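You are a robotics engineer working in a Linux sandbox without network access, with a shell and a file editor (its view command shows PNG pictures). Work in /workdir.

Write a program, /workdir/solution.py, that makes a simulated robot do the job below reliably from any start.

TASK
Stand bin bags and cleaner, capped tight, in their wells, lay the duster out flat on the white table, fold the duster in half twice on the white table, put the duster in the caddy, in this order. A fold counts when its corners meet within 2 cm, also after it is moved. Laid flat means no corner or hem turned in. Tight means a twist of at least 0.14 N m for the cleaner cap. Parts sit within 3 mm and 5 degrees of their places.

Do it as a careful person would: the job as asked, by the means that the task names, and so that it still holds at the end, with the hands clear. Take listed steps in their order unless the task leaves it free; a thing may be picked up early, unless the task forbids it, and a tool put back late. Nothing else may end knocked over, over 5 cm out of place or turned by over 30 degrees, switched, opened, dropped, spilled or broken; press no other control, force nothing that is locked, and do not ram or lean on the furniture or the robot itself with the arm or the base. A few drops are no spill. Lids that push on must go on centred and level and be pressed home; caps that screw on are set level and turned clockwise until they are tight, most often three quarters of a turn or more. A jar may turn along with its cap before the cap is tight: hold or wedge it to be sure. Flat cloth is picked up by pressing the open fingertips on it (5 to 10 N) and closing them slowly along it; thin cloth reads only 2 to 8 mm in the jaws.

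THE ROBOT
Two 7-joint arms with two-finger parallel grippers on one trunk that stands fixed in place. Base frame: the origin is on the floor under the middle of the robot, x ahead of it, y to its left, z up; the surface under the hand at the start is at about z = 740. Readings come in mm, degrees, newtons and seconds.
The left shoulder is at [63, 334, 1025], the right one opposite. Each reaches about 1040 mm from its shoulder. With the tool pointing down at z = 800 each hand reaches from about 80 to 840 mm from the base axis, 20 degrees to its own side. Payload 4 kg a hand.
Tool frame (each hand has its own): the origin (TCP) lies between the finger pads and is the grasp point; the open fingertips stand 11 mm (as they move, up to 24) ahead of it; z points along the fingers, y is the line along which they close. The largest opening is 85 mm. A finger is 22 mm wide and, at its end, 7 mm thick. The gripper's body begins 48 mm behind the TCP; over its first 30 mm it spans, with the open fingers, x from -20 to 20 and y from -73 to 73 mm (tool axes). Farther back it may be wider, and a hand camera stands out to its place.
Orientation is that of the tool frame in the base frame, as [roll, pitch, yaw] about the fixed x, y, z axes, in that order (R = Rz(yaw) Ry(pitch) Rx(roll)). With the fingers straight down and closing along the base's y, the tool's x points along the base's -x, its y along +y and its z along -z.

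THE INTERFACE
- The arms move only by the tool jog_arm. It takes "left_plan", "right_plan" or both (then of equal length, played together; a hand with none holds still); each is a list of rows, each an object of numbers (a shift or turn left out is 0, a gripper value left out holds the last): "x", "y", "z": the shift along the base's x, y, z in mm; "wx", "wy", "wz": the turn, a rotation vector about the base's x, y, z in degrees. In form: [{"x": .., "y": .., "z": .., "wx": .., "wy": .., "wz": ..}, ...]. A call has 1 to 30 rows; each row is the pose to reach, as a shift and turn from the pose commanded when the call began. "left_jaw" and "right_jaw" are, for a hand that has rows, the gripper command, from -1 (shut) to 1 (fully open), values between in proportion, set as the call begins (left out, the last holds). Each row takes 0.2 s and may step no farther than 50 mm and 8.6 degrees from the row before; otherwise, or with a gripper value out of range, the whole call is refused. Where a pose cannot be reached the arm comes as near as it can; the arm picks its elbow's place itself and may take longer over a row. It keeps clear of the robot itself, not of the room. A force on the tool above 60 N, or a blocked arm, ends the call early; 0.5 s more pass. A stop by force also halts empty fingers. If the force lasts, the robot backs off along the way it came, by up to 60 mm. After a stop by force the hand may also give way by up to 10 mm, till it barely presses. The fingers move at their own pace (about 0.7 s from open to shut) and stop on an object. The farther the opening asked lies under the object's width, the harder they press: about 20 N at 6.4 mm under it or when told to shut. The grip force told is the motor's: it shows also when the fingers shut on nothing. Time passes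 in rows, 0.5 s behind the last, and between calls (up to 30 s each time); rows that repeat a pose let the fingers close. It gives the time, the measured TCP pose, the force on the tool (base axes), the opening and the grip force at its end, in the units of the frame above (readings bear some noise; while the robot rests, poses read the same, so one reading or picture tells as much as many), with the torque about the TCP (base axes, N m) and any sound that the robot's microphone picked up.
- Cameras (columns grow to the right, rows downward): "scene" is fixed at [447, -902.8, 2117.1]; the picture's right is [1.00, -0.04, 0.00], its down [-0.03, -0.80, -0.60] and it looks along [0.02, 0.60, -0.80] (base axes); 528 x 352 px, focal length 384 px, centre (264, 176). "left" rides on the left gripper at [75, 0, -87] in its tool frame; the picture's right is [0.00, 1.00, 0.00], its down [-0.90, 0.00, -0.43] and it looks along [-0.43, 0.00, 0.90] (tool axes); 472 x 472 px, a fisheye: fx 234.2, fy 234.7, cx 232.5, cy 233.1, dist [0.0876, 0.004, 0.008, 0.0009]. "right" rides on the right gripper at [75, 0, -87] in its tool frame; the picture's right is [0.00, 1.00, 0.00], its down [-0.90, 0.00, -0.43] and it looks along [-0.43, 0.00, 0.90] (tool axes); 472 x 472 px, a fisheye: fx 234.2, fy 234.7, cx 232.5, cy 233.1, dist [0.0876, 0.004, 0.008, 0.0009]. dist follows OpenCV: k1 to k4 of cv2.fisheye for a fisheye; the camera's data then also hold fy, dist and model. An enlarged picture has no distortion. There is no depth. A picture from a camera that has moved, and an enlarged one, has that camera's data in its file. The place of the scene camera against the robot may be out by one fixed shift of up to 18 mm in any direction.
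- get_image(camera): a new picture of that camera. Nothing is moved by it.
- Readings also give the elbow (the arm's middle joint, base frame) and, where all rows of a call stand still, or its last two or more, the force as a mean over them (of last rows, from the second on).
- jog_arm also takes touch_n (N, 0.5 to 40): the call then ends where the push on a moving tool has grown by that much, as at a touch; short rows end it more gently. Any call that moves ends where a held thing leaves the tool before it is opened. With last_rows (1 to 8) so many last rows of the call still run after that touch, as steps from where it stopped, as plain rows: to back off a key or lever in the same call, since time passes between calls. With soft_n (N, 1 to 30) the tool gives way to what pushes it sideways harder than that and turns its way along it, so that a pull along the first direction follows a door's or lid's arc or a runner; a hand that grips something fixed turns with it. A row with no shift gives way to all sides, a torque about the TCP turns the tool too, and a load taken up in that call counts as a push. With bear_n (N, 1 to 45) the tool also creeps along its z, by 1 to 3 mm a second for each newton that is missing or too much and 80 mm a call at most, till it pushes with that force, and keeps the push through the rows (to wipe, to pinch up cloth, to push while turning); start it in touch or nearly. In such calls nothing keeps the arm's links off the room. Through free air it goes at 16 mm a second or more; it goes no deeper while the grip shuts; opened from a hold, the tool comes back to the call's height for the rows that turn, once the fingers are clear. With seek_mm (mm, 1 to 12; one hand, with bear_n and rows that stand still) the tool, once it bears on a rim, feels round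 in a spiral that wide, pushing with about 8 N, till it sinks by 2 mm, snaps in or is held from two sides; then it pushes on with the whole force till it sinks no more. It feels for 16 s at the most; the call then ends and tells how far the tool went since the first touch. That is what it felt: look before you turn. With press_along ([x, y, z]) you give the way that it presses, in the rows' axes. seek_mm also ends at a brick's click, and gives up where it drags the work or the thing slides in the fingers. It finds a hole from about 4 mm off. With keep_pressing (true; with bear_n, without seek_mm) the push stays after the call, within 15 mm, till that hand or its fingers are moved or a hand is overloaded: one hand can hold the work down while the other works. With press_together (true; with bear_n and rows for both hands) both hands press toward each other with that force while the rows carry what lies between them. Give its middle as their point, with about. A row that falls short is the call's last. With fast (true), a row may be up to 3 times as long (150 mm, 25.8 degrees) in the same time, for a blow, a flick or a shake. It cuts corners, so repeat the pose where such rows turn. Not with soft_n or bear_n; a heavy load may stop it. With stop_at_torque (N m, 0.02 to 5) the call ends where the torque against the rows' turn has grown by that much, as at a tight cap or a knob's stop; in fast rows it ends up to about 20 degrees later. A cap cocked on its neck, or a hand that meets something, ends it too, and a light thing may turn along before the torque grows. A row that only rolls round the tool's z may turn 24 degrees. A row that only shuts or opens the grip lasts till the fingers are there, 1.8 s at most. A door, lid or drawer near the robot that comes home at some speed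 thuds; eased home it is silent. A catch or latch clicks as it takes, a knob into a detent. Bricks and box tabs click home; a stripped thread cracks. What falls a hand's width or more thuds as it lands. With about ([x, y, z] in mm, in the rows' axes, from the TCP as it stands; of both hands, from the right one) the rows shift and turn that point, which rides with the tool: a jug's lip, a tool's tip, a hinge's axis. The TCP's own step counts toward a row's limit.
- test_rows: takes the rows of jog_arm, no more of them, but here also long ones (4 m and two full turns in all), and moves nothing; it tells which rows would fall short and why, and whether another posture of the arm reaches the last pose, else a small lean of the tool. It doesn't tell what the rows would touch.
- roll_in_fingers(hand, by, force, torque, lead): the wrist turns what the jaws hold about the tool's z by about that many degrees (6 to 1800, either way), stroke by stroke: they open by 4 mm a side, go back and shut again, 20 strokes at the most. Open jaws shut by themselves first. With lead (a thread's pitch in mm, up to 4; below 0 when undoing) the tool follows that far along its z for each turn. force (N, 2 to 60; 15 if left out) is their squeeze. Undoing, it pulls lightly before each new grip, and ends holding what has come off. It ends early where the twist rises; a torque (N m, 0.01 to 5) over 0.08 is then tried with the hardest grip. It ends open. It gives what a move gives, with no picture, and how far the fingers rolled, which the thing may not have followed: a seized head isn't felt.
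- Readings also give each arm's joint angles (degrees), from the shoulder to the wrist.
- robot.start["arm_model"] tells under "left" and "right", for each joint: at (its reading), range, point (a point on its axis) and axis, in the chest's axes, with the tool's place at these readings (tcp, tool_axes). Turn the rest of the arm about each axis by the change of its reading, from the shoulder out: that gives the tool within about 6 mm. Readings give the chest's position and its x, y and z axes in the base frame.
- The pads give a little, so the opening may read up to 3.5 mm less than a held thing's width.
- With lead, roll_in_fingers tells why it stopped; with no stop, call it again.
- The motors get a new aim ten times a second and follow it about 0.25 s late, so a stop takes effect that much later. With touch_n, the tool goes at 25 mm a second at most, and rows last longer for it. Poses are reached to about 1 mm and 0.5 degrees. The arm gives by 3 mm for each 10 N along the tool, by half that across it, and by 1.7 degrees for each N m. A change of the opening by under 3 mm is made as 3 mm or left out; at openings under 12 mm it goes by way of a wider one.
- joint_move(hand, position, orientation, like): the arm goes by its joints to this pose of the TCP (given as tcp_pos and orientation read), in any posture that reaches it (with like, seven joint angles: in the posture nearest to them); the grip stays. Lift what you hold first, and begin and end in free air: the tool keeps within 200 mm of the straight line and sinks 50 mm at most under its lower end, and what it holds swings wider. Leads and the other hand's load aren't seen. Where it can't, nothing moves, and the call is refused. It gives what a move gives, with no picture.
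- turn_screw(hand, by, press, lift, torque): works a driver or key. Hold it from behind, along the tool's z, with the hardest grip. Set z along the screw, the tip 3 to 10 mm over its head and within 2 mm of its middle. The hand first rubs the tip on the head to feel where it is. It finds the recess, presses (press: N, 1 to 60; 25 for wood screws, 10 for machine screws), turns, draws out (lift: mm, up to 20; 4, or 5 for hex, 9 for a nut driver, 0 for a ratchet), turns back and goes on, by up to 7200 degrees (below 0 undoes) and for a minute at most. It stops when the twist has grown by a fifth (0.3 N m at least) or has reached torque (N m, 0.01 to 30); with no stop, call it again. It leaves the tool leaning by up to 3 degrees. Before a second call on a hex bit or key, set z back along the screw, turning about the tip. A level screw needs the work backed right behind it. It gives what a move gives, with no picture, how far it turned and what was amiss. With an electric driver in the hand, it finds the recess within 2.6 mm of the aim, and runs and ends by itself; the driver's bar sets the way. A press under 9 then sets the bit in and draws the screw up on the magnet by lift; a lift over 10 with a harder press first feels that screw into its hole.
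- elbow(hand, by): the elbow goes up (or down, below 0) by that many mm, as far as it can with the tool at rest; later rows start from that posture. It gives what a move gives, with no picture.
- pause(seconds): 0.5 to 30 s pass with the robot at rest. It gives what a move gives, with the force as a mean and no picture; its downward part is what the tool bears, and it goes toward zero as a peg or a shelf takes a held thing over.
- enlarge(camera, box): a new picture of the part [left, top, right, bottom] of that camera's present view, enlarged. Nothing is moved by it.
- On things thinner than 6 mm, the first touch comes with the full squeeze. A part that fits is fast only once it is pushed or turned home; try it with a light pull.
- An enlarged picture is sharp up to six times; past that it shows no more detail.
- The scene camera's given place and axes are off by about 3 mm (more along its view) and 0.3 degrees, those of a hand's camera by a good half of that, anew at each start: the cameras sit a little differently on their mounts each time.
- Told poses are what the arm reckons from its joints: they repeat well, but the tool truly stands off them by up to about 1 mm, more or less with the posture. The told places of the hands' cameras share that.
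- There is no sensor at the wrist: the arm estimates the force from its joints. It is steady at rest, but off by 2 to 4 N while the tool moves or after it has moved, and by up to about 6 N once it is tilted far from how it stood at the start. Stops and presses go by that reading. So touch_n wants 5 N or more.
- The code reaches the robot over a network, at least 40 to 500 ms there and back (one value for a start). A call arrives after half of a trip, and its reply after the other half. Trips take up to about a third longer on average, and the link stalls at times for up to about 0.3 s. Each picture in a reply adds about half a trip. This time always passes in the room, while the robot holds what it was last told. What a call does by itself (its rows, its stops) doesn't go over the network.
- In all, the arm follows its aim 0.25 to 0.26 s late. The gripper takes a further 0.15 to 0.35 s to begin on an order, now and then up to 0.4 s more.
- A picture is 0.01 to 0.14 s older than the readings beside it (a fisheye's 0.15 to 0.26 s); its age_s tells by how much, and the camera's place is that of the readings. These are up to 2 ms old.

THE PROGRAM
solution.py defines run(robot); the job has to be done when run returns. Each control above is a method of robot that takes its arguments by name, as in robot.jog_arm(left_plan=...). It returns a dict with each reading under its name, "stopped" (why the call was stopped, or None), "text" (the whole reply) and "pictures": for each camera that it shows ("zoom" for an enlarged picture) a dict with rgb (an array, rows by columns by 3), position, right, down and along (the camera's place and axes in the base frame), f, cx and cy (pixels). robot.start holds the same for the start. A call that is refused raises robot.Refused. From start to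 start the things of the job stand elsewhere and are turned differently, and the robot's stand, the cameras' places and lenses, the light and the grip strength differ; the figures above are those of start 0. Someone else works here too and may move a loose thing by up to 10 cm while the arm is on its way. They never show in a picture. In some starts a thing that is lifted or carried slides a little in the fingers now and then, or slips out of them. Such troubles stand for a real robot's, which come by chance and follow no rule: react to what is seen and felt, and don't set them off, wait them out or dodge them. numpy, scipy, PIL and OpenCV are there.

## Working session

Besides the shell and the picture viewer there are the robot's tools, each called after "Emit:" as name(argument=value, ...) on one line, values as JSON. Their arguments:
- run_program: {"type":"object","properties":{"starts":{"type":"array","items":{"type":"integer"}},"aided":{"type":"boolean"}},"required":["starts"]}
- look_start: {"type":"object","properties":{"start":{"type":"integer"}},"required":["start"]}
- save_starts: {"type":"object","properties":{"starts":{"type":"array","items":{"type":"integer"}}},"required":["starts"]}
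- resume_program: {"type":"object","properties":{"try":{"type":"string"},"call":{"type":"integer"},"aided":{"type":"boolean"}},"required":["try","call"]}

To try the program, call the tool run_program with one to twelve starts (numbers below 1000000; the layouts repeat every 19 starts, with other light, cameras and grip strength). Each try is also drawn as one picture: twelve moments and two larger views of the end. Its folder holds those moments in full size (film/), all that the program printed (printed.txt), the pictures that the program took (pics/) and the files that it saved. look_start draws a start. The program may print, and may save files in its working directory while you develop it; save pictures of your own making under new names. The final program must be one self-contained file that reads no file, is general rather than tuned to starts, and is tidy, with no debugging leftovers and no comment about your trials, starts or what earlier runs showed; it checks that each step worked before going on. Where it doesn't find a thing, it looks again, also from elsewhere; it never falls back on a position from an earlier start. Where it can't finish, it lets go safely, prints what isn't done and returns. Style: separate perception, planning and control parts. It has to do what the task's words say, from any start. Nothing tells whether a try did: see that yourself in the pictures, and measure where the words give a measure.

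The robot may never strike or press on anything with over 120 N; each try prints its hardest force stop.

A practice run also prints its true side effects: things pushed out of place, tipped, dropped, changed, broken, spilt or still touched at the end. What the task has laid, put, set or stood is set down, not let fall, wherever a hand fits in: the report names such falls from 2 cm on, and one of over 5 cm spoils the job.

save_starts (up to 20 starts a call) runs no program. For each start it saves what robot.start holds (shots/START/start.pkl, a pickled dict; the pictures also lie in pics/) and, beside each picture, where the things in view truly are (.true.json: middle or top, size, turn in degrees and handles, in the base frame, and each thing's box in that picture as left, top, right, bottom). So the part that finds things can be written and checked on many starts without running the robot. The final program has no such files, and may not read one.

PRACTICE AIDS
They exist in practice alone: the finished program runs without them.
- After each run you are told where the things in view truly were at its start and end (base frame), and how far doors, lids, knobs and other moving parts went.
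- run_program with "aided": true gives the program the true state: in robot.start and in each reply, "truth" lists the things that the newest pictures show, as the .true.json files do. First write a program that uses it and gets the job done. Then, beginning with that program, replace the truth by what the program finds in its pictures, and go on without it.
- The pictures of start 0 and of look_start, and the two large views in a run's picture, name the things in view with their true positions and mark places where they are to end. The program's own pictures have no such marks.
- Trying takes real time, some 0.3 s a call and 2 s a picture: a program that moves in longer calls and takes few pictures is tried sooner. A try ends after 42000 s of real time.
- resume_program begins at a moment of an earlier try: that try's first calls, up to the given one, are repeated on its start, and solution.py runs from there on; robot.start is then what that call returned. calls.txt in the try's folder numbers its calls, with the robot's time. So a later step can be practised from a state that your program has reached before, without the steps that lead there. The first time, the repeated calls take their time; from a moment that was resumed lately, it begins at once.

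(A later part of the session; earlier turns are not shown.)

```bash
cd /workdir && cat src/c_cloth_vision.py src/f_cloth_planning.py
```

```text
# ----------------------------------------------------------------------
# The duster
# ----------------------------------------------------------------------

DUSTER_SIDE = 292.0
EVEN_STRIP = DUSTER_SIDE + 3
LOST_IN_FOLD = 5.5
RUN_STEP = 2.0
FAR_RIGHT, NEAR_LEFT = (1, -1), (-1, 1)


@dataclass
class Corner:
    """A corner of the duster: its tip, the headings of its two hems and how clearly it shows."""
    tip: np.ndarray
    hems: tuple
    score: float

    @property
    def inward(self):
        return unit(direction(self.hems[0]) + direction(self.hems[1]))


class Folded:
    """The folded duster, taken as a rectangle whose sides run about ahead and about to the left."""

    def __init__(self, view):
        self.view, self.outline = view, view.outline()
        self.skew = wrap(cv2.minAreaRect(self.outline.astype(np.float32))[2], 90)
        self.ahead, self.left = direction(self.skew), direction(self.skew + 90)
        self.size = vec(np.ptp(self.outline @ self.ahead), np.ptp(self.outline @ self.left))
        self.middle = np.mean([self.corner(*signs) for signs in product((1, -1), repeat=2)], axis=0)
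        self.length = (self.corner(1, 1) - self.corner(1, -1)) @ self.left

    def corner(self, far, left):
        """Where the far (1) or near (-1) side and the left (1) or right (-1) side meet."""
        x, y = self.outline @ self.ahead * far, self.outline @ self.left * left
        behind, within = x.max() - x, y.max() - y
        across = x[(behind < 40) & (within > 15) & (within < 60)]
        along = y[(within < 40) & (behind > 15) & (behind < 70)]
        return (self.ahead * far * np.median(np.append(across, x.max()))
                + self.left * left * np.median(np.append(along, y.max())))

    def tips(self, far, left):
        """The tips of the layers that show at that corner, the uppermost one first."""
        return self.view.corner_tips(self.corner(far, left), self.ahead * far + self.left * left)

    def gap_of_pairs(self):
        """After the first fold: how far the two corners at an end of the far side lie apart."""
        across = max(np.ptp(self.tips(1, left) @ self.ahead) for left in (1, -1))
        return math.hypot(self.length - EVEN_STRIP, across)

    def gap_of_four(self, far, left):
        """After the second fold: how far the four corners stacked there lie apart.

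        The lowest one is hidden.  It ends the same hem as the uppermost one, so that hem's length tells its place.
        """
        tips, fold, out = self.tips(far, left), self.corner(far, -left), self.left * left
        uppermost = (tips[0] - fold) @ out
        lowest = DUSTER_SIDE - LOST_IN_FOLD - uppermost
        open_side = self.outline[(tips[0] - self.outline) @ self.ahead * far < 28]
        return math.hypot(((open_side - fold) @ out).max() - min(uppermost, lowest), np.ptp(tips @ self.ahead))


class ClothView(TopView):
    """The duster's green, its dark hem and its outline in a top view."""

    def __init__(self, cameras, centre, half, z, step):
        super().__init__(cameras, centre, half, z, step)
        red, green, blue = np.moveaxis(self.blur(self.rgb, 0.7), -1, 0)
        tint = (green - np.maximum(red, blue)) / (green + 8)
        self.green = (tint > 0.13) & (red > blue - 0.12 * green) & self.seen
        self.green = self.morph(self.green, cv2.MORPH_OPEN, 3)
        around = self.morph(green, cv2.MORPH_CLOSE, 9)
        darkness = (around - green) / (around + 4)
        greyness = np.clip((0.42 - tint) / 0.2, 0, 1)
        near_green = self.morph(self.green, cv2.MORPH_DILATE, 13)
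        self.hem = np.clip((darkness - 0.12) / 0.25, 0, 1) * greyness * near_green * self.seen
        self.mask = largest_patch(self.morph(self.green | (self.hem > 0.5), cv2.MORPH_CLOSE, 5))

    @property
    def area(self):
        return self.mask.sum() * self.step ** 2

    def outline(self):
        return resampled(self.outline_of(self.mask), RUN_STEP)

    @cached_property
    def corners(self):
        """The places where two hems end in a right angle round green cloth, the clearest first."""
        seeds = self.place(np.argwhere((self.hem > 0.4) & self.morph(self.mask, cv2.MORPH_DILATE, 7)))
        if not len(seeds):
            return []
        headings = np.arange(0, 360, 6)
        spokes = np.array([direction(a) for a in headings])

        def along(image, radii):
            return self.sample(image, seeds[:, None, None] + spokes[None, :, None] * radii[:, None])

        hem = self.blur(self.morph(self.hem, cv2.MORPH_DILATE, 2), 0.6)
        stretches = along(hem, np.linspace(3, 19, 9)).reshape(len(seeds), -1, 3, 3).mean(-1)
        arm = 0.5 * (stretches.min(-1) + stretches.mean(-1))
        onward = np.roll(along(hem, np.linspace(6, 14, 4)).mean(-1), len(headings) // 2, axis=1)
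        fill = along(self.green & (self.hem < 0.3), np.linspace(8, 16, 3)).mean(-1)
        best = np.full(len(seeds), -1.0)
        best_hems = np.zeros((len(seeds), 2))
        for gap in range(10, 21):
            inside = np.mean([np.roll(fill, -k, axis=1) for k in range(4, gap - 3)], axis=0)
            score = (np.minimum(arm, np.roll(arm, -gap, axis=1)) * inside
                     - 0.5 * np.maximum(onward, np.roll(onward, -gap, axis=1))
                     - 0.25 * ((gap - 15) / 5) ** 2)
            first = score.argmax(1)
            better = score.max(1) > best
            best[better] = score.max(1)[better]
            best_hems[better] = np.stack([headings[first], headings[first] + 6 * gap], 1)[better]
        found = []
        for i in np.argsort(-best):
            if best[i] < 0.5:
                break
            if all(norm(seeds[i] - other.tip[:2]) > 6 for other in found):
                found.append(Corner(at_height(seeds[i], self.z), tuple(best_hems[i]), float(best[i])))
        return found

    def corners_near(self, place, inward, reach):
        """The tips of the clear corners within `reach` of the place that open toward `inward`."""
        return [corner.tip[:2] for corner in self.corners
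                if norm(corner.tip[:2] - place[:2]) < reach and corner.inward @ unit(inward) > 0.8]

    def flat_corners(self, least_area=0.96):
        """The four corners, anticlockwise from the near right one, if the duster lies flat; else None."""
        outline = self.outline()
        if self.area < least_area * DUSTER_SIDE ** 2 or sum(map(len, self.hem_runs())) < 0.94 * len(outline):
            return None
        turn = wrap(cv2.minAreaRect(outline.astype(np.float32))[2], 90)
        corners = []
        for inward in (direction(turn + angle) for angle in (45, 135, -135, -45)):
            corners += self.corners_near(outline[np.argmin(outline @ inward)], inward, 10)[:1]
        sides = np.linalg.norm(np.roll(corners, 1, axis=0) - corners, axis=-1)
        return np.array(corners) if len(corners) == 4 and np.abs(sides - DUSTER_SIDE).max() < 14 else None

    def corner_tips(self, near, outward):
        """Of the corners stacked near there: the uppermost one's tip, and the tips that stand out most."""
        faces = self.morph(self.green & (self.hem < 0.3) & self.mask, cv2.MORPH_OPEN, 2.5)
        tips = []
        for region, turn in ((largest_patch(faces), 0), (faces, -28), (faces, 0), (faces, 28)):
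            places = self.place(np.argwhere(region))
            nearness = np.maximum(np.linalg.norm(places - near, axis=1) - 55, 0)
            reach = places @ direction(heading(outward) + turn) - 2 * nearness
            tips.append(places[reach > reach.max() - 0.7].mean(0) + unit(outward) * 4)
        return np.array(tips)

    def hem_runs(self):
        """The stretches of hem that lie on the outline without a kink, each with the cloth on its left."""
        outline = self.outline()
        if len(outline) < 60:
            return []
        outline = ndimage.gaussian_filter1d(outline, 1.5, axis=0, mode="wrap")
        ahead, behind = np.roll(outline, -6, axis=0) - outline, outline - np.roll(outline, 6, axis=0)
        bend = np.abs(np.arctan2(cross2(behind.T, ahead.T), (behind * ahead).sum(1)))
        kink = (bend > math.radians(38)) & (bend == ndimage.maximum_filter1d(bend, 9, mode="wrap"))
        dark = self.sample(self.morph(self.hem, cv2.MORPH_DILATE, 7), outline)
        hem = ndimage.median_filter(dark, 7, mode="wrap") > 0.4
        breaks = np.flatnonzero(kink | ~hem)
        if not len(breaks):
            return []
        twice = np.vstack([outline, outline])
        ends = np.append(breaks[1:], breaks[0] + len(outline))
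        return sorted((twice[start:end + 1] for start, end in zip(breaks, ends) if end - start > 15),
                      key=len, reverse=True)


def resampled(loop, step):
    """The closed line, anticlockwise, with its points `step` apart."""
    if len(loop) < 3:
        return loop
    if cv2.contourArea(loop.astype(np.float32), oriented=True) < 0:
        loop = loop[::-1]
    loop = ndimage.gaussian_filter1d(loop, 1.5, axis=0, mode="wrap")
    loop = np.vstack([loop, loop[:1]])
    lengths = np.append(0, np.cumsum(np.linalg.norm(np.diff(loop, axis=0), axis=1)))
    return np.column_stack([np.interp(np.arange(0, lengths[-1], step), lengths, part) for part in loop.T])


# ----------------------------------------------------------------------
# Pinches on the duster
# ----------------------------------------------------------------------

@dataclass(frozen=True)
class Stack:
    """How so many layers are pinched.

    The inner finger presses on them `bite` in from their edge.  The outer one, lower by `drop`,
    sweeps the edge in till it stands between the pads as a ridge about `ridge` wide.
    """
    layers: int
    bite: float
    drop: float
    ridge: float

    @property
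    def opening(self):
        return self.bite + 8

    @property
    def top(self):
        return TABLE_Z + 2 + 4 * self.layers


SINGLE, DOUBLE, HEAP = Stack(1, 44, 0, 6), Stack(2, 54, 4, 10), Stack(6, 44, 0, 10)
CORNER_INSET = 22.0


@dataclass(frozen=True)
class Pinch:
    """A hand's pinch with its inner finger on `pin`; `inward` points from the outer finger to it."""
    hand: str
    pin: np.ndarray
    inward: np.ndarray
    yaw: float
    stack: Stack = SINGLE
    tilt: float = 0.0
    centred: bool = False

    @staticmethod
    def on_edge(hand, edge, inward, yaw=None, stack=SINGLE):
        yaw = yaw_closing_along(hand, edge, inward) if yaw is None else yaw
        return Pinch(hand, edge + inward * stack.bite, inward, yaw, stack)

    def pose(self, opening, z):
        """The pose at that opening, with the inner fingertip on the pin at the height z."""
        lean = math.asin(min(self.stack.drop / (opening + 7), 0.38))
        to_middle = np.append(self.inward * math.cos(lean), math.sin(lean)) * -opening / 2 * (not self.centred)
        return Pose(at_height(self.pin, z) + to_middle, self.yaw,
                    self.inward * math.degrees(lean) + left_of(self.inward) * self.tilt).backed(tips_ahead(opening))

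    @property
    def start(self):
        return self.pose(self.stack.opening, self.stack.top)

    def possible(self, table, caddy, most_strain=6):
        return (table.holds(self.pin - self.inward * self.stack.bite, 6)
                and abs(self.yaw - easy_yaw(self.hand, self.pin)) < 160
                and clearance(self.start, self.stack.opening, {}, caddy) > 4
                and strain(self.hand, self.start) <= most_strain)


def flat_middle(table, caddy):
    """Where the duster is laid out: beside the caddy and as near as both hands work well."""
    return vec(max(table.low[0] + 20, 310), caddy.middle[1] + CADDY_SIZE[1] / 2 + 50) + DUSTER_SIDE / 2


def hem_point(run, distance):
    """The point so far along a line that has the cloth on its left, and the way into the cloth."""
    index = round(distance / RUN_STEP)
    inward = left_of(unit(run[min(index + 7, len(run) - 1)] - run[max(index - 7, 0)]))
    return run[index] + inward * 2, inward


def run_length(run):
    return (len(run) - 1) * RUN_STEP


@dataclass
class Spread:
    """Two pinches on one hem, `span` apart along it; the cloth is to trail toward `side` * x."""
    pinches: dict
    span: float
    side: int

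    @property
    def chord(self):
        return self.pinches["left"].pin - self.pinches["right"].pin

    @property
    def turn(self):
        return wrap(90 - heading(self.chord))

    def end_yaw(self, hand):
        pinch = self.pinches[hand]
        return pinch.yaw + self.turn + wrap(heading(vec(self.side, 0)) - heading(pinch.inward) - self.turn)

    def spare_room(self, middle):
        """The gap between the hands where they are nearest; none if a wrist would come to its end."""
        room = min(norm(self.chord), self.span)
        for hand, way in zip(HANDS, (1, -1)):
            if abs(self.end_yaw(hand) - easy_yaw(hand, middle + vec(-100, way * 100))) > 160:
                return 0.0
            room -= 55 if direction(self.end_yaw(hand) + 180)[1] * way > 0 else 100
        return room

    def ways(self, middle):
        """Lift the duster till it hangs from the taut hem, then lay it down, drawing it along."""
        bite = SINGLE.bite
        end = middle + vec(self.side * (bite - DUSTER_SIDE / 2), (DUSTER_SIDE - 2 * CORNER_INSET - self.span) / 4)
        start = (self.pinches["left"].pin + self.pinches["right"].pin) / 2
        hung = end + vec(self.side * (DUSTER_SIDE + 38), 0)
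        ways = {}
        for hand, way in zip(HANDS, (1, -1)):
            yaw, end_yaw = self.pinches[hand].yaw, self.end_yaw(hand)
            ways[hand] = []
            for share, height in ((0, 70), (0.2, 170), (0.4, 240), (0.6, 290), (0.8, 330), (1, 330)):
                width = norm(self.chord) + (self.span - 3 - norm(self.chord)) * share
                aside = direction(heading(self.chord) + self.turn * share) * way * width / 2
                tips = at_height(start + (hung - start) * share + aside, TABLE_Z + height)
                ways[hand].append(tips_pose(hand, tips, yaw + (end_yaw - yaw) * share))
            for to_go, height in ((DUSTER_SIDE + 38, 286), (DUSTER_SIDE - 50, 248), (76, 36), (0, 10)):
                tips = at_height(end + vec(self.side * to_go, 0) + aside, TABLE_Z + height)
                ways[hand].append(tips_pose(hand, tips, end_yaw))
        return ways


def plan_spread(runs, table, caddy, chance, least_turn):
    """The widest two-handed hold on a hem that has to turn by `least_turn`; None if none is wide enough."""
    middle = flat_middle(table, caddy)
    best, best_worth = None, 0.0
    for run in runs:
        luck = chance.uniform(0, 25)
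        for insets in product(CORNER_INSET + 2 + vec(0, 25, 50, 80), repeat=2):
            span = run_length(run) - sum(insets)
            if span < 125 or span > DUSTER_SIDE - 30 or span + luck < best_worth:
                continue
            ends = [hem_point(run, insets[0]), hem_point(run, run_length(run) - insets[1])]
            for side, *flips in product((1, -1), (0, 180, -180), (0, 180, -180)):
                spread = Spread({hand: Pinch.on_edge(hand, *end, yaw_closing_along(hand, *end) + flip)
                                 for hand, end, flip in zip(HANDS, ends[::side], flips)}, span, side)
                room = spread.spare_room(middle)
                worth = span + luck - abs(spread.turn) / 6 - max(60 - room, 0) / 4
                if (worth > best_worth and room > 15 and least_turn <= abs(spread.turn) < 95
                        and all(pinch.possible(table, caddy) for pinch in spread.pinches.values())):
                    best, best_worth = spread, worth
    return best


def plan_trail(view, table, caddy, chance):
    """A left-handed pinch, at a corner if there is one, and the yaw at which the cloth trails from it."""
    options = []
    for run in view.hem_runs():
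        length = run_length(run)
        for tip, distance, aslant in ((run[0], CORNER_INSET, 45), (run[-1], length - CORNER_INSET, -45)):
            edge, inward = hem_point(run, distance)
            at_corner = view.corners_near(tip, direction(heading(inward) - aslant), 10)
            options.append((min(length, 120) + 100 * bool(at_corner), edge, inward, aslant, SINGLE))
    outline = view.outline()
    for distance in np.arange(20, run_length(outline) - 20, 40):
        edge, inward = hem_point(outline, distance)
        options.append((norm(edge - outline.mean(0)) / 4, edge, inward, 0, DOUBLE))
    for _, edge, inward, aslant, stack in sorted(options, key=lambda option: chance.uniform(0, 70) - option[0]):
        turn = wrap(-90 + aslant - heading(inward))
        pinch = Pinch.on_edge("left", edge, inward, yaw_closing_along("left", edge, inward, turn), stack)
        if pinch.possible(table, caddy, most_strain=15):
            return pinch, turn
    return None


def trail_way(pinch, turn, middle):
    """Lift the duster till it hangs free, then lay it down, drawing it away from the caddy."""
    x = middle[0] - 20
    stops = [(x, middle[1] + 60, 330), (x, middle[1] - 110, 420), (x, middle[1] + 140, 90), (x, middle[1] + 230, 10)]
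    return ([tips_pose("left", at_height(pinch.pin, TABLE_Z + 110), pinch.yaw)]
            + [tips_pose("left", vec(x, y, TABLE_Z + height), pinch.yaw + turn) for x, y, height in stops])


def tray_pinch(view, caddy):
    """A right-handed pinch on the duster where it lies in the tray; None if it does not lie there."""
    places = view.place(np.argwhere(view.morph(view.mask, cv2.MORPH_ERODE, 36)))
    distances = np.linalg.norm(places - caddy.place(0, 62), axis=1)
    if not len(places) or distances.min() > 58:
        return None
    across = -left_of(caddy.to_tray)
    return Pinch("right", places[distances.argmin()], across, heading(across) + 270, HEAP, centred=True)


def fetch_way(pinch, middle):
    """Lift the duster out of the tray till it hangs free, and lay it on the table."""
    stops = [(pinch.pin, 340), (middle + vec(-60, -30), 340), (middle + vec(-60, -30), 200), (middle, 25)]
    return [tips_pose("right", at_height(place, TABLE_Z + height), pinch.yaw) for place, height in stops]


# ----------------------------------------------------------------------
# Ways of the two folds and into the tray
# ----------------------------------------------------------------------

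RIDGE = Stack(1, 36, 0, 6)
DRAPE_LEAN = 50.0
END_OVERHANG, PACK_OVERHANG = 27.0, 30.0
END_SKEW = 28.0
SPRING_BACK = 4.0
PULLED_DIAGONALS = (422.0, 444.0)


def smoothing_strokes(corners):
    """Pairs of strokes, {hand: (place, shift)}, that pull the flat duster taut along each diagonal.

    The second pair pulls a little more.  That shifts the upper half to the right in the first fold,
    and so gives the lower half some of the length that it needs to go round it in the second one.
    """
    pairs = []
    for left, right, length in zip((2, 3), (0, 1), PULLED_DIAGONALS):
        diagonal = corners[left] - corners[right]
        out, pull = unit(diagonal), np.clip(length - norm(diagonal), 6, 40) / 2
        pairs.append({"left": (corners[left] - out * 36, out * pull), "right": (corners[right] + out * 36, -out * pull)})
    return pairs


def ridge_pinches(corners):
    """Pinches on both ends of the flat duster's middle line."""
    ends = {"left": (corners[2] + corners[3]) / 2, "right": (corners[0] + corners[1]) / 2}
    left = unit(ends["left"] - ends["right"])
    return {hand: Pinch(hand, ends[hand] - side * left * 12, -left_of(left), heading(left) + 90 + 90 * side,
                        RIDGE, centred=True)
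            for hand, side in zip(HANDS, (1, -1))}


def strip_edge(table, caddy):
    """Where the middle of the open edge, the far one, is to lie after the first fold."""
    return vec(max(table.low[0] + 175, 560), flat_middle(table, caddy)[1] + 40)


def ridge_ways(pinches, edge):
    """Lift the middle line till both halves hang together, then lay them down with their ends at `edge`."""
    start = (pinches["left"].pin + pinches["right"].pin) / 2
    chord = pinches["left"].pin - pinches["right"].pin
    turn = wrap(90 - heading(chord))
    ways = {}
    for (hand, pinch), side in zip(pinches.items(), (1, -1)):
        lifted = pinch.pin + (edge - start) * vec(0, 0.4)
        ways[hand] = [tips_pose(hand, at_height(lifted, TABLE_Z + 160), pinch.yaw)]
        for along, height, lean in ((54, 150, 1), (54, 128, 1), (4, 105, 1), (-46, 75, 0.8), (-86, 40, 0.6),
                                    (-116, 12, 0.5), (-126, 10, 0)):
            tips = at_height(edge + vec(along, side * norm(chord) / 2), TABLE_Z + height)
            ways[hand].append(tips_pose(hand, tips, pinch.yaw + turn, (lean * DRAPE_LEAN, 0)))
    return ways


def end_pose(tips, left, pitch):
    """The left hand holding the strip's end flat; at a pitch over 0 its fingers point to the right."""
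    yaw = heading(left) + 90
    swing = turn_matrix(np.append(left_of(left), 0) * pitch) @ turn_matrix(np.append(left, 0) * -END_SKEW)
    return Pose.from_axes(tips, swing @ Pose(tips, yaw).axes, yaw).backed(tips_ahead(0))


def flip_way(strip, length, table, inset):
    """From a grip on the strip's overhanging left end, an arch that turns this end over onto the right one."""
    corner = strip.corner(1, 1)
    start = vec((corner - strip.ahead * inset)[0], table.high[1] + 6, TABLE_Z + 5)
    depth, bite = np.array([strip.ahead, strip.left]) @ (corner - start[:2])
    short_of_end = bite + (length - EVEN_STRIP) / 2 - SPRING_BACK
    goal = at_height(strip.corner(1, -1) - strip.ahead * depth + strip.left * short_of_end, TABLE_Z + 29)
    way = []
    for share in np.linspace(0, 1, 13):
        gone = (share + 1 - math.cos(math.pi * share)) / 3
        tips = start + (goal - start) * gone + vec(0, 0, 95 * math.sin(math.pi * share))
        way.append(end_pose(tips, strip.left, 58 - 118 * ramp(share, 0, 0.85)))
    return way


def overhang_place(table):
    """Where the folded duster's open corner stands out over the table's near edge, for the left hand."""
    return vec(table.low[0] - PACK_OVERHANG, min(table.high[1] - 25, 515))


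CLAMP_HEADING = -75.0


def clamp_pose(tips, lean, turn=0.0, roll=0.0):
    """The left hand, reaching in from the left with one finger over the other till it is rolled."""
    way = CLAMP_HEADING + turn
    return Pose(tips, way + 270 + roll, direction(way) * lean).backed(tips_ahead(0))


def tray_way(clamped, caddy):
    """Lift the duster by its corners till it hangs, take it over the tray and lay it down, drawing it along."""
    way = [clamp_pose(at_height(clamped + vec(x, y), TABLE_Z + height), lean, roll=roll)
           for x, y, height, lean, roll in ((3, 0, 30, 66, 8), (22, -8, 80, 60, 27), (50, -25, 130, 54, 44),
                                            (80, -45, 225, 48, 55))]
    turn = heading(caddy.to_tray) - 100
    ahead, left = direction(turn), direction(turn + 90)
    end = caddy.tray - ahead * 60 + left * 22
    return way + [clamp_pose(at_height(end + ahead * x + left * y, TABLE_Z + height), lean, turn, roll)
                  for x, y, height, lean, roll in ((115, -48, 225, 48, 55), (115, -48, 170, 48, 55),
                                                   (98, -38, 138, 48, 50), (68, -22, 106, 48, 41),
                                                   (38, -10, 78, 53, 27), (12, -2, 52, 55, 11), (0, 0, 38, 55, 0))]
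```

```bash
cd /workdir && cat src/i_duster.py; grep -n "c4[0-9] \|c5[0-2] \|c3[5-9] " runs/096_start1343/log.txt | cut -c1-210
```

```text
# ----------------------------------------------------------------------
# The duster
# ----------------------------------------------------------------------

ROUNDS = 24
ATTEMPTS = 14
MOST_GAP = 20.0
DUSTER_VIEW, PACK_VIEW = 400.0, 300.0


class ClothHands:
    """Looks at the duster, pinches it and lets it go."""

    def __init__(self, rig, scene):
        self.rig, self.scene = rig, scene
        self.centre = None

    def rest(self, *hands):
        for hand in hands:
            pose = self.rig.pose(hand)
            if norm(pose.point - REST[hand].point) > 20:
                self.rig.insist({hand: pose.at(max(pose.point[2], CLEAR_Z))}, opening=FULLY_OPEN)
                self.rig.unwind(hand, REST[hand])

    def look(self, z=TABLE_Z + 4, distance=DUSTER_VIEW, aside=(0, 0), camera=None):
        """A sharp view of the whole duster from above, `aside` of its middle, by the nearer hand if none is named."""
        rig, table = self.rig, self.scene.table
        spots = [table.low + spot for spot in vec((200, 650), (250, 950), (250, 300), (400, 650))]
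        for _ in range(9):
            hand = camera or ("left" if self.centre[1] > table.low[1] + 760 else "right")
            self.rest(other(hand))
            rig.insist({hand: rig.pose(hand).at(max(rig.point(hand)[2], CLEAR_Z))}, opening=FULLY_OPEN)
            rig.unwind(hand, overhead_pose(hand, at_height(self.centre + aside, z), distance))
            rig.stay([hand], 1)
            outline = ClothView([rig.picture(hand)], (table.low + table.high) / 2, TABLE_SIZE / 2 + 30, z, 2).outline()
            if len(outline) < 100:
                if not spots:
                    break
                self.centre = spots.pop(0)
                continue
            low, high = outline.min(0) - 15, outline.max(0) + 15
            seen_from, self.centre = self.centre, (low + high) / 2
            if norm(self.centre - seen_from) < 80:
                counts = np.ceil((high - low) / 200).astype(int)
                half = (high - low) / counts / 2
                tiles = [rig.close_up(hand, at_height(low + half * (2 * vec(*tile) + 1), z), half + 6)
                         for tile in np.ndindex(*counts)]
                return ClothView([tile for tile in tiles if tile], self.centre, (high - low) / 2, z, 0.7)
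        raise Lost("the duster was not found on the table")

    def hover(self, pinches):
        rig = self.rig
        opening = max(pinch.stack.opening for pinch in pinches.values())
        self.rest(*(hand for hand in HANDS if hand not in pinches))
        ways = {hand: [pinch.start.at(CLEAR_Z), pinch.start.shifted(z=55)] for hand, pinch in pinches.items()}
        if not rig.move(ways, opening=opening, hold=1):
            raise Trouble("the hands did not get over the duster")

    def pinch(self, pinches, force=7):
        """Press the open fingertips on the duster and close them along it, the inner ones staying put."""
        rig = self.rig
        stack = next(iter(pinches.values())).stack
        rig.move({hand: pinch.start for hand, pinch in pinches.items()}, step=20)
        rig.bear(pinches, force)
        for share in (0.66, 0.33, 0):
            width = stack.ridge + (stack.opening - stack.ridge) * share
            self._slide(pinches, width, width if share else 0, force)
        rig.move({hand: rig.pose(hand).shifted(*pinch.inward * 4, 12) for hand, pinch in pinches.items()}, step=12)
        self.check_hold(pinches)

    def _slide(self, pinches, width, opening, force, shares=(0.15, 0.6, 1)):
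        goals = {}
        for hand, pinch in pinches.items():
            now, was = self.rig.pose(hand), self.rig.opening(hand)
            fingertips = now.backed(-tips_ahead(was)).point[2] + was / 2 * math.sin(math.radians(now.lean @ pinch.inward))
            goals[hand] = [now.toward(pinch.pose(width, fingertips), share) for share in shares]
        self.rig.move(goals, opening=opening, bear_n=force, press_along=[0, 0, -1])

    def check_hold(self, hands):
        if min(self.rig.opening(hand) for hand in hands) < 1.8:
            raise Trouble("the duster is not between the fingers")

    def carry(self, ways, step):
        arrived = self.rig.move(ways, step=step, hold=1)
        self.check_hold(ways)
        if not arrived:
            raise Trouble("the duster could not be carried all the way")

    def release(self, outward, stack, opening, force=5):
        """Pin the duster under one finger of each hand while the other one opens `outward`."""
        rig = self.rig
        rig.bear(outward, force)
        pins = {}
        for hand, way in outward.items():
            pose = rig.pose(hand)
            tips = pose.backed(-tips_ahead(0)).point[:2]
            pins[hand] = Pinch(hand, tips - way * rig.opening(hand) / 2, -way, pose.yaw, stack,
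                               tilt=pose.lean @ left_of(-way))
        for width in np.linspace(stack.ridge, opening, 4)[1:]:
            self._slide(pins, width, width, force, shares=(0, 0.5, 1))
        rig.move({hand: rig.pose(hand).shifted(z=15) for hand in outward}, step=8)
        rig.insist({hand: rig.pose(hand).shifted(z=60) for hand in outward}, step=20)

    def slip_out(self, opening, way):
        """Open the left hand a little and draw it level out from under what it held."""
        rig = self.rig
        rig.move({"left": rig.pose("left").shifted(z=7)}, opening=opening, hold=2)
        rig.insist({"left": rig.pose("left").shifted(*way, 7)}, step=9)
        rig.insist({"left": rig.pose("left").shifted(*way * 0.4, 90)})

    def stroke(self, strokes, layers, opening, yaws, turn=0.0, step=14):
        """Press the fingertips on the duster and slide them along, given as {hand: (place, shift)}."""
        rig = self.rig

        def over(hand, share, z):
            place, shift = strokes[hand]
            return tips_pose(hand, at_height(place + shift * share, z), yaws[hand] + turn * share, opening=opening)

        self.rest(*(hand for hand in HANDS if hand not in strokes))
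        rig.insist({hand: [rig.pose(hand).at(CLEAR_Z), over(hand, 0, CLEAR_Z), over(hand, 0, TABLE_Z + 55)]
                    for hand in strokes}, opening=opening)
        rig.move({hand: over(hand, 0, TABLE_Z + 3 + 4 * layers) for hand in strokes}, step=10)
        rig.bear(strokes, 5.5)
        heights = {hand: rig.pose(hand).backed(-tips_ahead(opening)).point[2] for hand in strokes}
        rig.move({hand: [over(hand, share, z) for share in (0.03, 0.25, 0.5, 0.75, 0.97, 1)]
                  for hand, z in heights.items()}, step=step, bear_n=5.5, press_along=[0, 0, -1])
        rig.insist({hand: [rig.pose(hand).shifted(z=rise) for rise in (15, 100)] for hand in strokes}, step=[8, 40])

    def clamp(self, grip, opening, thickness, overreach=0):
        """Bring the left hand level round an overhanging edge and shut it; tell whether it holds all layers."""
        rig, inward = self.rig, unit(grip.lean)
        around = grip.shifted(*inward * overreach, -6)
        before = around.shifted(*inward * -62)
        self.rest("right")
        rig.move({"left": [replace(before.shifted(z=130), lean=grip.lean * 0.6), before.shifted(z=60), before]},
                 opening=opening, hold=1)
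        if rig.move({"left": around}, step=12, hold=1, touch_n=10):
            rig.move({"left": around.toward(grip, 0.8)}, opening=0.55 * opening, hold=2)
            rig.move({"left": grip}, opening=0, hold=3)
            if thickness[0] < rig.opening("left") < thickness[1]:
                return True
            rig.stay(["left"], 2, opening=0.55 * opening)
        rig.insist({"left": before})
        return False

    def let_go(self):
        """Set down whatever the hands still hold of the duster, and take them away."""
        rig = self.rig
        for hand in HANDS:
            pose = rig.pose(hand)
            if 1 < rig.opening(hand) < 25 and pose.point[2] > TABLE_Z + 60:
                over_caddy = self.scene.caddy.gap(pose.point) < 40
                rig.move({hand: pose.at(TABLE_Z + (85 if over_caddy else 50))}, step=25)
        for hand in HANDS:
            if rig.opening(hand) < 25:
                rig.stay([hand], 2, opening=50)
        self.rest(*HANDS)


class Folding:
    """Lays the duster out flat, folds it twice and puts it in the caddy's tray."""

    def __init__(self, rig, scene):
        self.rig, self.scene = rig, scene
        self.hands = ClothHands(rig, scene)
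        self.chance = np.random.default_rng(0)

    def fold_and_stow(self):
        """Do all of it, and begin anew with laying out as long as a step fails or the corners do not meet.

        Early attempts must keep a margin for what the pictures cannot show; the last one is stowed in any case.
        """
        self.hands.centre = flat_middle(self.scene.table, self.scene.caddy) + vec(60, 280)
        for left in reversed(range(ATTEMPTS)):
            limit = MOST_GAP - min(left / 2, 4)
            try:
                corners = self.lay_flat()
                self.match_cameras(corners)
                strip = self.fold_first(self.smooth(corners))
                if left:
                    self.check_gap(strip.gap_of_pairs(), limit - 3, "after the first fold")
                pack = self.fold_second(strip)
                if left:
                    self.check_gap(pack.gap_of_four(*FAR_RIGHT), MOST_GAP - 1, "after the second fold")
                self.check_gap(self.put_in_tray(pack).gap_of_four(*NEAR_LEFT), limit, "in the caddy")
                return
            except Trouble as trouble:
                if not left or isinstance(trouble, Lost):
                    raise
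                print(f"Trouble: {trouble}.")
                self.hands.let_go()

    @staticmethod
    def check_gap(gap, limit, when):
        if gap > limit:
            raise Trouble(f"the duster's corners lie about {gap:.0f} mm apart {when}")
        print(f"The duster's corners meet within about {gap:.0f} mm {when}.")

    # Laying out

    def lay_flat(self):
        """Shake the duster out till it lies flat where it can be folded; return its corners."""
        table, caddy = self.scene.table, self.scene.caddy
        middle = flat_middle(table, caddy)
        area = stalls = 0
        for _ in range(ROUNDS):
            view = self.hands.look()
            corners = view.flat_corners()
            if corners is not None and self._foldable(corners, middle):
                return corners
            stalls = stalls + 1 if abs(view.area - area) < 0.02 * DUSTER_SIDE ** 2 else 0
            area, least_turn = view.area, (0, 0, 45, 0, 45, 180)[stalls % 6]
            try:
                if spread := plan_spread(view.hem_runs(), table, caddy, self.chance, least_turn):
                    self._spread(spread, middle)
                elif trail := plan_trail(view, table, caddy, self.chance):
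                    self._trail(*trail, middle)
                elif pinch := tray_pinch(view, caddy):
                    self._fetch(pinch, middle)
                else:
                    raise Trouble("no edge of the duster is within reach")
            except Trouble as trouble:
                print(f"Trouble: {trouble}.")
                self.hands.let_go()
        raise Trouble("the duster did not come to lie flat")

    def _foldable(self, corners, middle):
        return (norm(corners.mean(0) - middle) < 40 and abs(heading(corners[1] - corners[0])) < 12
                and self.scene.caddy.gap(corners).min() > 25 and self.scene.table.holds(corners, 4).all())

    def _spread(self, spread, middle):
        hands = self.hands
        hands.hover(spread.pinches)
        hands.pinch(spread.pinches)
        hands.carry(spread.ways(middle), step=[30] + [40] * 5 + [25] * 4)
        hands.centre = middle
        hands.release({hand: vec(-spread.side, 0) for hand in HANDS}, SINGLE, 60)

    def _trail(self, pinch, turn, middle):
        hands = self.hands
        hands.hover({"left": pinch})
        hands.pinch({"left": pinch})
        hands.carry({"left": trail_way(pinch, turn, middle)}, step=[30, 45, 45, 30, 25])
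        hands.centre = middle + vec(-20, 70)
        hands.release({"left": -direction(heading(pinch.inward) + turn)}, SINGLE, 60)

    def _fetch(self, pinch, middle):
        hands = self.hands
        hands.hover({"right": pinch})
        hands.pinch({"right": pinch})
        hands.carry({"right": fetch_way(pinch, middle)}, step=25)
        hands.centre = middle
        hands.let_go()

    def match_cameras(self, corners):
        """Once: make the left camera see the flat duster as the right one does, then measure the table with it."""
        rig, scene = self.rig, self.scene
        if rig.camera_error["left"].any():
            return
        seen = self.hands.look(camera="left").flat_corners(least_area=0.9)
        if seen is not None:
            scale = norm(seen - seen.mean(0)) / norm(corners - corners.mean(0))
            rig.correct_camera("left", DUSTER_VIEW, scale, (seen - corners).mean(0))
            scene.measure_left_edge(strip_edge(scene.table, scene.caddy)[0] - 40)

    def smooth(self, corners):
        """Pull the flat duster taut from corner to corner; return where its corners then are."""
        for strokes in smoothing_strokes(corners):
            yaws = {hand: yaw_closing_along(hand, place, left_of(shift)) for hand, (place, shift) in strokes.items()}
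            self.hands.stroke(strokes, 1, 20, yaws, step=3)
        corners = self.hands.look().flat_corners(least_area=0.93)
        if corners is None:
            raise Trouble("the duster does not lie flat after smoothing")
        return corners

    # Folding

    def fold_first(self, corners):
        """Lift the duster by its middle line and lay it down double; return the strip that this makes."""
        hands, pinches = self.hands, ridge_pinches(corners)
        edge = strip_edge(self.scene.table, self.scene.caddy)
        hands.hover(pinches)
        hands.pinch(pinches)
        hands.carry(ridge_ways(pinches, edge), step=[25, 25] + [18] * 6)
        hands.centre = edge - vec(DUSTER_SIDE / 4, 0)
        hands.release({hand: vec(-1, 0) for hand in HANDS}, RIDGE, 50)
        return self.inspect(2)

    def fold_second(self, strip):
        """Take the strip's left end at the table's edge and turn it over onto the right one."""
        hands, length = self.hands, strip.length
        for inset in (52, 64, 42):
            strip = self._draw_to_left_edge(strip, length)
            grip, *arch = flip_way(strip, length, self.scene.table, inset)
            if hands.clamp(grip, 70, (4.5, 12), overreach=16):
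                break
            strip = self.inspect(2)
        else:
            raise Trouble("the left hand did not close on the duster's overhanging end")
        hands.carry({"left": arch}, step=25)
        hands.centre = strip.middle - strip.left * DUSTER_SIDE / 4
        hands.slip_out(26, unit(arch[-1].lean) * -47)
        return self.inspect(4, corner=FAR_RIGHT)

    def _draw_to_left_edge(self, strip, length):
        """Slide the strip till its left end overhangs; that end may droop, so the right one is watched."""
        hands = self.hands
        for _ in range(4):
            shift = vec(0, self.scene.table.high[1] + END_OVERHANG - length - strip.corner(1, -1)[1])
            if abs(shift[1]) < 5:
                return strip
            place = strip.middle + strip.left * (88 if shift[1] > 0 else -60)
            hands.stroke({"left": (place, shift)}, 2, 70, {"left": 270.0})
            hands.centre = strip.middle + shift
            strip = self.inspect(2)
        raise Trouble("the duster did not slide to the table's left edge")

    def inspect(self, layers, floor_z=TABLE_Z, corner=(0, 0)):
        """Look at the duster from above its middle or a corner, and check the shape that so many layers give it."""
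        distance = DUSTER_VIEW if layers == 2 else PACK_VIEW
        folded = Folded(self.hands.look(floor_z + 4 * layers, distance, corner * vec(55, 72)))
        if np.abs(folded.size - 8 - DUSTER_SIDE * vec(0.5, 2 / layers)).max() > 24:
            raise Trouble(f"the duster does not lie in {layers} even layers")
        return folded

    # Into the tray

    def put_in_tray(self, pack):
        """Take the pack by its four corners at the table's edge and lay it in the tray."""
        hands, scene = self.hands, self.scene
        pack = self._turn_round(pack)
        scene.locate_caddy()
        for inset in (36, 44, 30):
            pack = self._slide_to_near_edge(pack)
            place = vec(scene.table.low[0] - 17, pack.corner(-1, 1)[1] - inset)
            if hands.clamp(clamp_pose(at_height(place, TABLE_Z + 9), 68), 76, (7.3, 20)):
                break
            pack = self.inspect(4)
        else:
            raise Trouble("the left hand did not close on the folded duster's corners")
        hands.carry({"left": tray_way(place, scene.caddy)}, step=[20] * 4 + [35, 20] + [15] * 5)
        hands.centre = scene.caddy.tray
        hands.slip_out(36, unit(self.rig.pose("left").lean) * -52)
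        return self.inspect(4, CADDY_FLOOR_Z, NEAR_LEFT)

    def _turn_round(self, pack):
        """Turn the pack half round on the table, so that its open corner comes to the near left."""
        goal = overhang_place(self.scene.table) + vec(0, -DUSTER_SIDE / 4)
        goal[0] = max(self.scene.table.low[0] + 125, 400)
        self.hands.stroke({"left": (pack.middle, goal - pack.middle)}, 4, 70, {"left": 270.0}, turn=-180 - pack.skew)
        self.hands.centre = goal
        return self.inspect(4)

    def _slide_to_near_edge(self, pack):
        hands = self.hands
        goal = overhang_place(self.scene.table) + pack.size * vec(0.5, -0.5)
        depth = pack.size[0]
        for _ in range(4):
            shift = goal - pack.middle - vec(pack.size[0] - depth, 0) / 2
            if abs(shift[0]) < 7 and abs(shift[1]) < 20 and abs(pack.skew) < 6:
                return pack
            hands.stroke({"left": (pack.middle, shift)}, 4, 60, {"left": 180.0}, turn=-pack.skew)
            hands.centre = goal
            pack = self.inspect(4)
        raise Trouble("the folded duster did not slide to the table's near edge")
18:    c35 t=69.5 jog_arm right_jaw=1.0 |r n=8 p=[326.5,-364.9,948.2] f=[-0.4,-0.7,-0.8] tz=0.05 o=85.1 g=0.1 j=[-22,2,-15,124,1,53,6] # [[432,217,758],[543,176,748],[565,231,774],[572,414,743]] open=0.32 top=8
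19:    c37 t=72.1 jog_arm right_jaw=0.46 |r n=6 p=[402.6,-364.6,894.5] f=[-0.9,-0.7,-0.2] tz=-0.02 o=62.3 g=0.1 j=[-18,18,-15,118,6,45,0] # [[432,217,758],[543,176,748],[565,231,774],[572,414,743]] open=0.32 to
20:    c38 t=73.1 jog_arm  |r n=1 p=[402.5,-364.4,895.6] f=[-1.0,-0.6,-0.4] tz=0.14 o=62.3 g=0.1 j=[-18,18,-14,118,6,45,-1] # [[432,217,758],[543,176,748],[565,231,774],[572,414,743]] open=0.32 top=801
21:    c39 t=74.1 jog_arm  |r n=1 p=[401.8,-363.8,894.4] f=[-1.0,-0.2,-0.7] tz=0.2 o=62.3 g=0.1 j=[-18,18,-14,118,6,45,-1] # [[432,217,758],[543,176,748],[565,231,774],[572,414,743]] open=0.32 top=801
22:    c40 t=75.1 jog_arm  |r n=1 p=[402.6,-364.4,894.9] f=[-1.4,0.2,-1.5] tz=0.12 o=62.3 g=0.1 j=[-18,18,-15,118,6,45,0] # [[432,217,758],[543,176,748],[565,231,774],[572,414,743]] open=0.32 top=801
23:    c41 t=78.2 jog_arm touch_n=10 |r n=2 p=[402.1,-364.1,838.1] f=[0.2,-0.7,0.3] tz=0.0 o=62.3 g=0.1 j=[-16,25,-14,122,11,34,-5] # [[432,217,758],[543,176,748],[565,231,774],[572,414,743]] open=0.32 top=801
24:    c42 t=80.2 jog_arm right_jaw=-1.0 |r n=3 p=[402.1,-364.3,838.5] f=[0.2,-0.6,0.6] tz=0.0 o=36.1 g=37.3 j=[-16,25,-14,122,11,34,-5] # [[432,217,758],[543,176,748],[565,231,774],[572,414,743]] open=0.32 top
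25:    c43 t=84.2 jog_arm  |r n=16 p=[511.0,-407.1,903.0] f=[-0.5,-0.9,-0.9] tz=-0.06 o=35.6 g=37.7 j=[-4,28,8,97,-5,55,-75] # [[432,217,758],[543,176,748],[565,231,774],[572,414,743]] open=0.32 top=801
26:    c45 t=86.8 jog_arm  |r n=6 p=[514.0,-481.3,897.1] f=[-0.1,1.6,-0.6] tz=0.0 o=35.6 g=37.4 j=[-14,32,8,93,-6,56,-66] # [[432,217,758],[543,176,748],[565,231,774],[572,414,743]] open=0.32 top=801
27:    c46 t=87.8 jog_arm  |r n=1 p=[515.2,-482.3,896.8] f=[-0.9,2.0,0.6] tz=0.02 o=35.6 g=37.8 j=[-13,32,8,93,-5,56,-67] # [[432,217,758],[543,176,748],[565,231,774],[572,414,743]] open=0.32 top=801
28:    c47 t=90.2 jog_arm touch_n=7 |r n=18 p=[515.7,-483.1,881.6] f=[-1.5,-1.4,-1.4] tz=0.05 o=35.6 g=37.9 j=[-13,33,8,94,-5,53,-67] !! stopped in row 8 (right hand): the force on the tool changed by as much a
29:    c48 t=91.6 jog_arm bear_n=6 |r n=3 p=[515.9,-483.5,881.5] f=[-3.1,-2.2,5.9] tz=0.11 o=35.6 g=38.2 j=[-13,33,8,94,-5,53,-67] # [[432,217,758],[543,176,748],[565,231,774],[572,414,743]] open=0.32 top=801
30:    c49 t=108.6 jog_arm bear_n=10 seek_mm=6 |r n=2 p=[520.4,-486.9,879.5] f=[1.6,0.9,4.3] tz=-0.07 o=35.6 g=37.8 j=[-14,33,8,94,-6,53,-65] !! the right tool went since the first touch: [4.7, -3.5, -2.0] # [[
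31:    c50 t=110.1 jog_arm touch_n=7 |r n=13 p=[519.9,-487.9,878.9] f=[-0.6,-1.9,-1.8] tz=-0.01 o=35.6 g=37.0 j=[-13,33,9,94,-5,53,-66] !! stopped in row 3 (right hand): the force on the tool changed by as much
32:    c51 t=111.5 jog_arm bear_n=6 |r n=3 p=[519.0,-489.3,878.3] f=[-1.9,-1.7,6.2] tz=0.01 o=35.6 g=37.4 j=[-14,34,9,94,-6,53,-65] # [[432,217,758],[543,176,748],[565,231,774],[572,414,743]] open=0.32 top=801
34:    c52 t=113.0 jog_arm  |r n=3 p=[518.3,-488.7,956.0] f=[0.0,0.7,-2.8] tz=0.02 o=35.6 g=37.8 j=[-12,28,10,87,-4,65,-66] # [[432,217,758],[543,176,748],[565,231,774],[572,414,743]] open=0.32 top=801
```

```bash
cd /workdir && for d in runs/092_* runs/088_* runs/087_*; do [ -f $d/log.txt ] && echo -n "$d " && grep -o "_trail\|_spread\|_fetch\|lay_flat" $d/log.txt | sed 's/_trail/t/;s/_spread/S/;s/_fetch/f/;s/lay_flat/|/' | tr -d '\n' && echo; done; cat dev/batch2.py | head -60
```

```text
runs/092_start1201 tttSSS|fttttttttSS|fttttttSSS|
runs/092_start1202 tttSS|ftttSS|ftttttttttttttttttSS|
runs/092_start1203 ttSSS|ftttttSSSSSS|ftttttSSS|
runs/092_start1204 ttSSS|fttSS|fttttttttttttttSS|
runs/092_start1205 tttttttSSS|fttSS|ftttttSS|
runs/092_start1206 tttSS|ftSStSS|fttttSSS|
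runs/092_start1207 ttSSSS|fttttSS|ftSSStSSSttSSS|
runs/092_start1208 ttS|ftttttttttttttSS|fttttSSSS|
runs/092_start1209 tttttttttttSS|ftttttttttS|fttttStttttttttttttttttt|
runs/092_start1210 tttttttttSS|ftSSS|fttSStttttSS|
runs/092_start1211 ttSS|ftttSSS|fttttttttSSSS|
runs/092_start1212 
runs/088_start49 ttttttttttttSS|
runs/088_start57 ttSSSSS|fttttS|tSStttttttttttSSS|
runs/088_start58 tSS|fttSSS|ttttttttttttSS|
runs/088_start59 ttSS|
runs/088_start60 tttSS|
runs/088_start61 tttttttSS|
runs/088_start62 tttttS|
runs/088_start63 ttttttSS|
runs/088_start64 ttSSS|fttttttSS|ttSS|
runs/088_start66 ttSS|
runs/088_start67 tS|fttSttttSS|ftttttttSSS|
runs/088_start69 ttttttSS|ftttttttSS|ttttS|
runs/087_start47 
import sys,glob,re
for d in sorted(glob.glob(f'/workdir/runs/{sys.argv[1]}_*')):
    L=[l for l in open(d+'/log.txt').read().split('\n') if l.startswith('[')]
    out=d[-7:]+' '
    for l in L:
        b=l.split('] ',1)[1]
        if 'RAISED' in b: continue
        if b.startswith('_spread'): out+='s'
        elif b.startswith('_trail'): out+='t'
        elif b.startswith('_fetch'): out+='f'
        elif b.startswith('smooth'): out+=' a%s b%s'%re.search(r'a (\S+) b (\S+)',b).groups(); first=True
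        elif b.startswith('clamp (0'): out+=' CLAMP!'
        elif b.startswith('inspect'): last=re.sub(r',z-?\d+| c[14] \[.*|\(0,0,z\d+\) |left |right |spread ','',b.split('|| ')[1])
        elif 'about' in b:
            out+=f" | {last} ~{re.search(r'about (.*?) mm',b).group(1)}"+(' X\n        ' if 'Trouble' in b or 'Stopped' in b else '')
        elif b.startswith(('Trouble','Stopped','Traceback','REFUSED')): out+=f' [{l.split()[0][1:]} {b[9:70]}] '
        elif b.startswith('END'): out+=' END '+l.split('] ')[0].split()[2]
    print(out)
```

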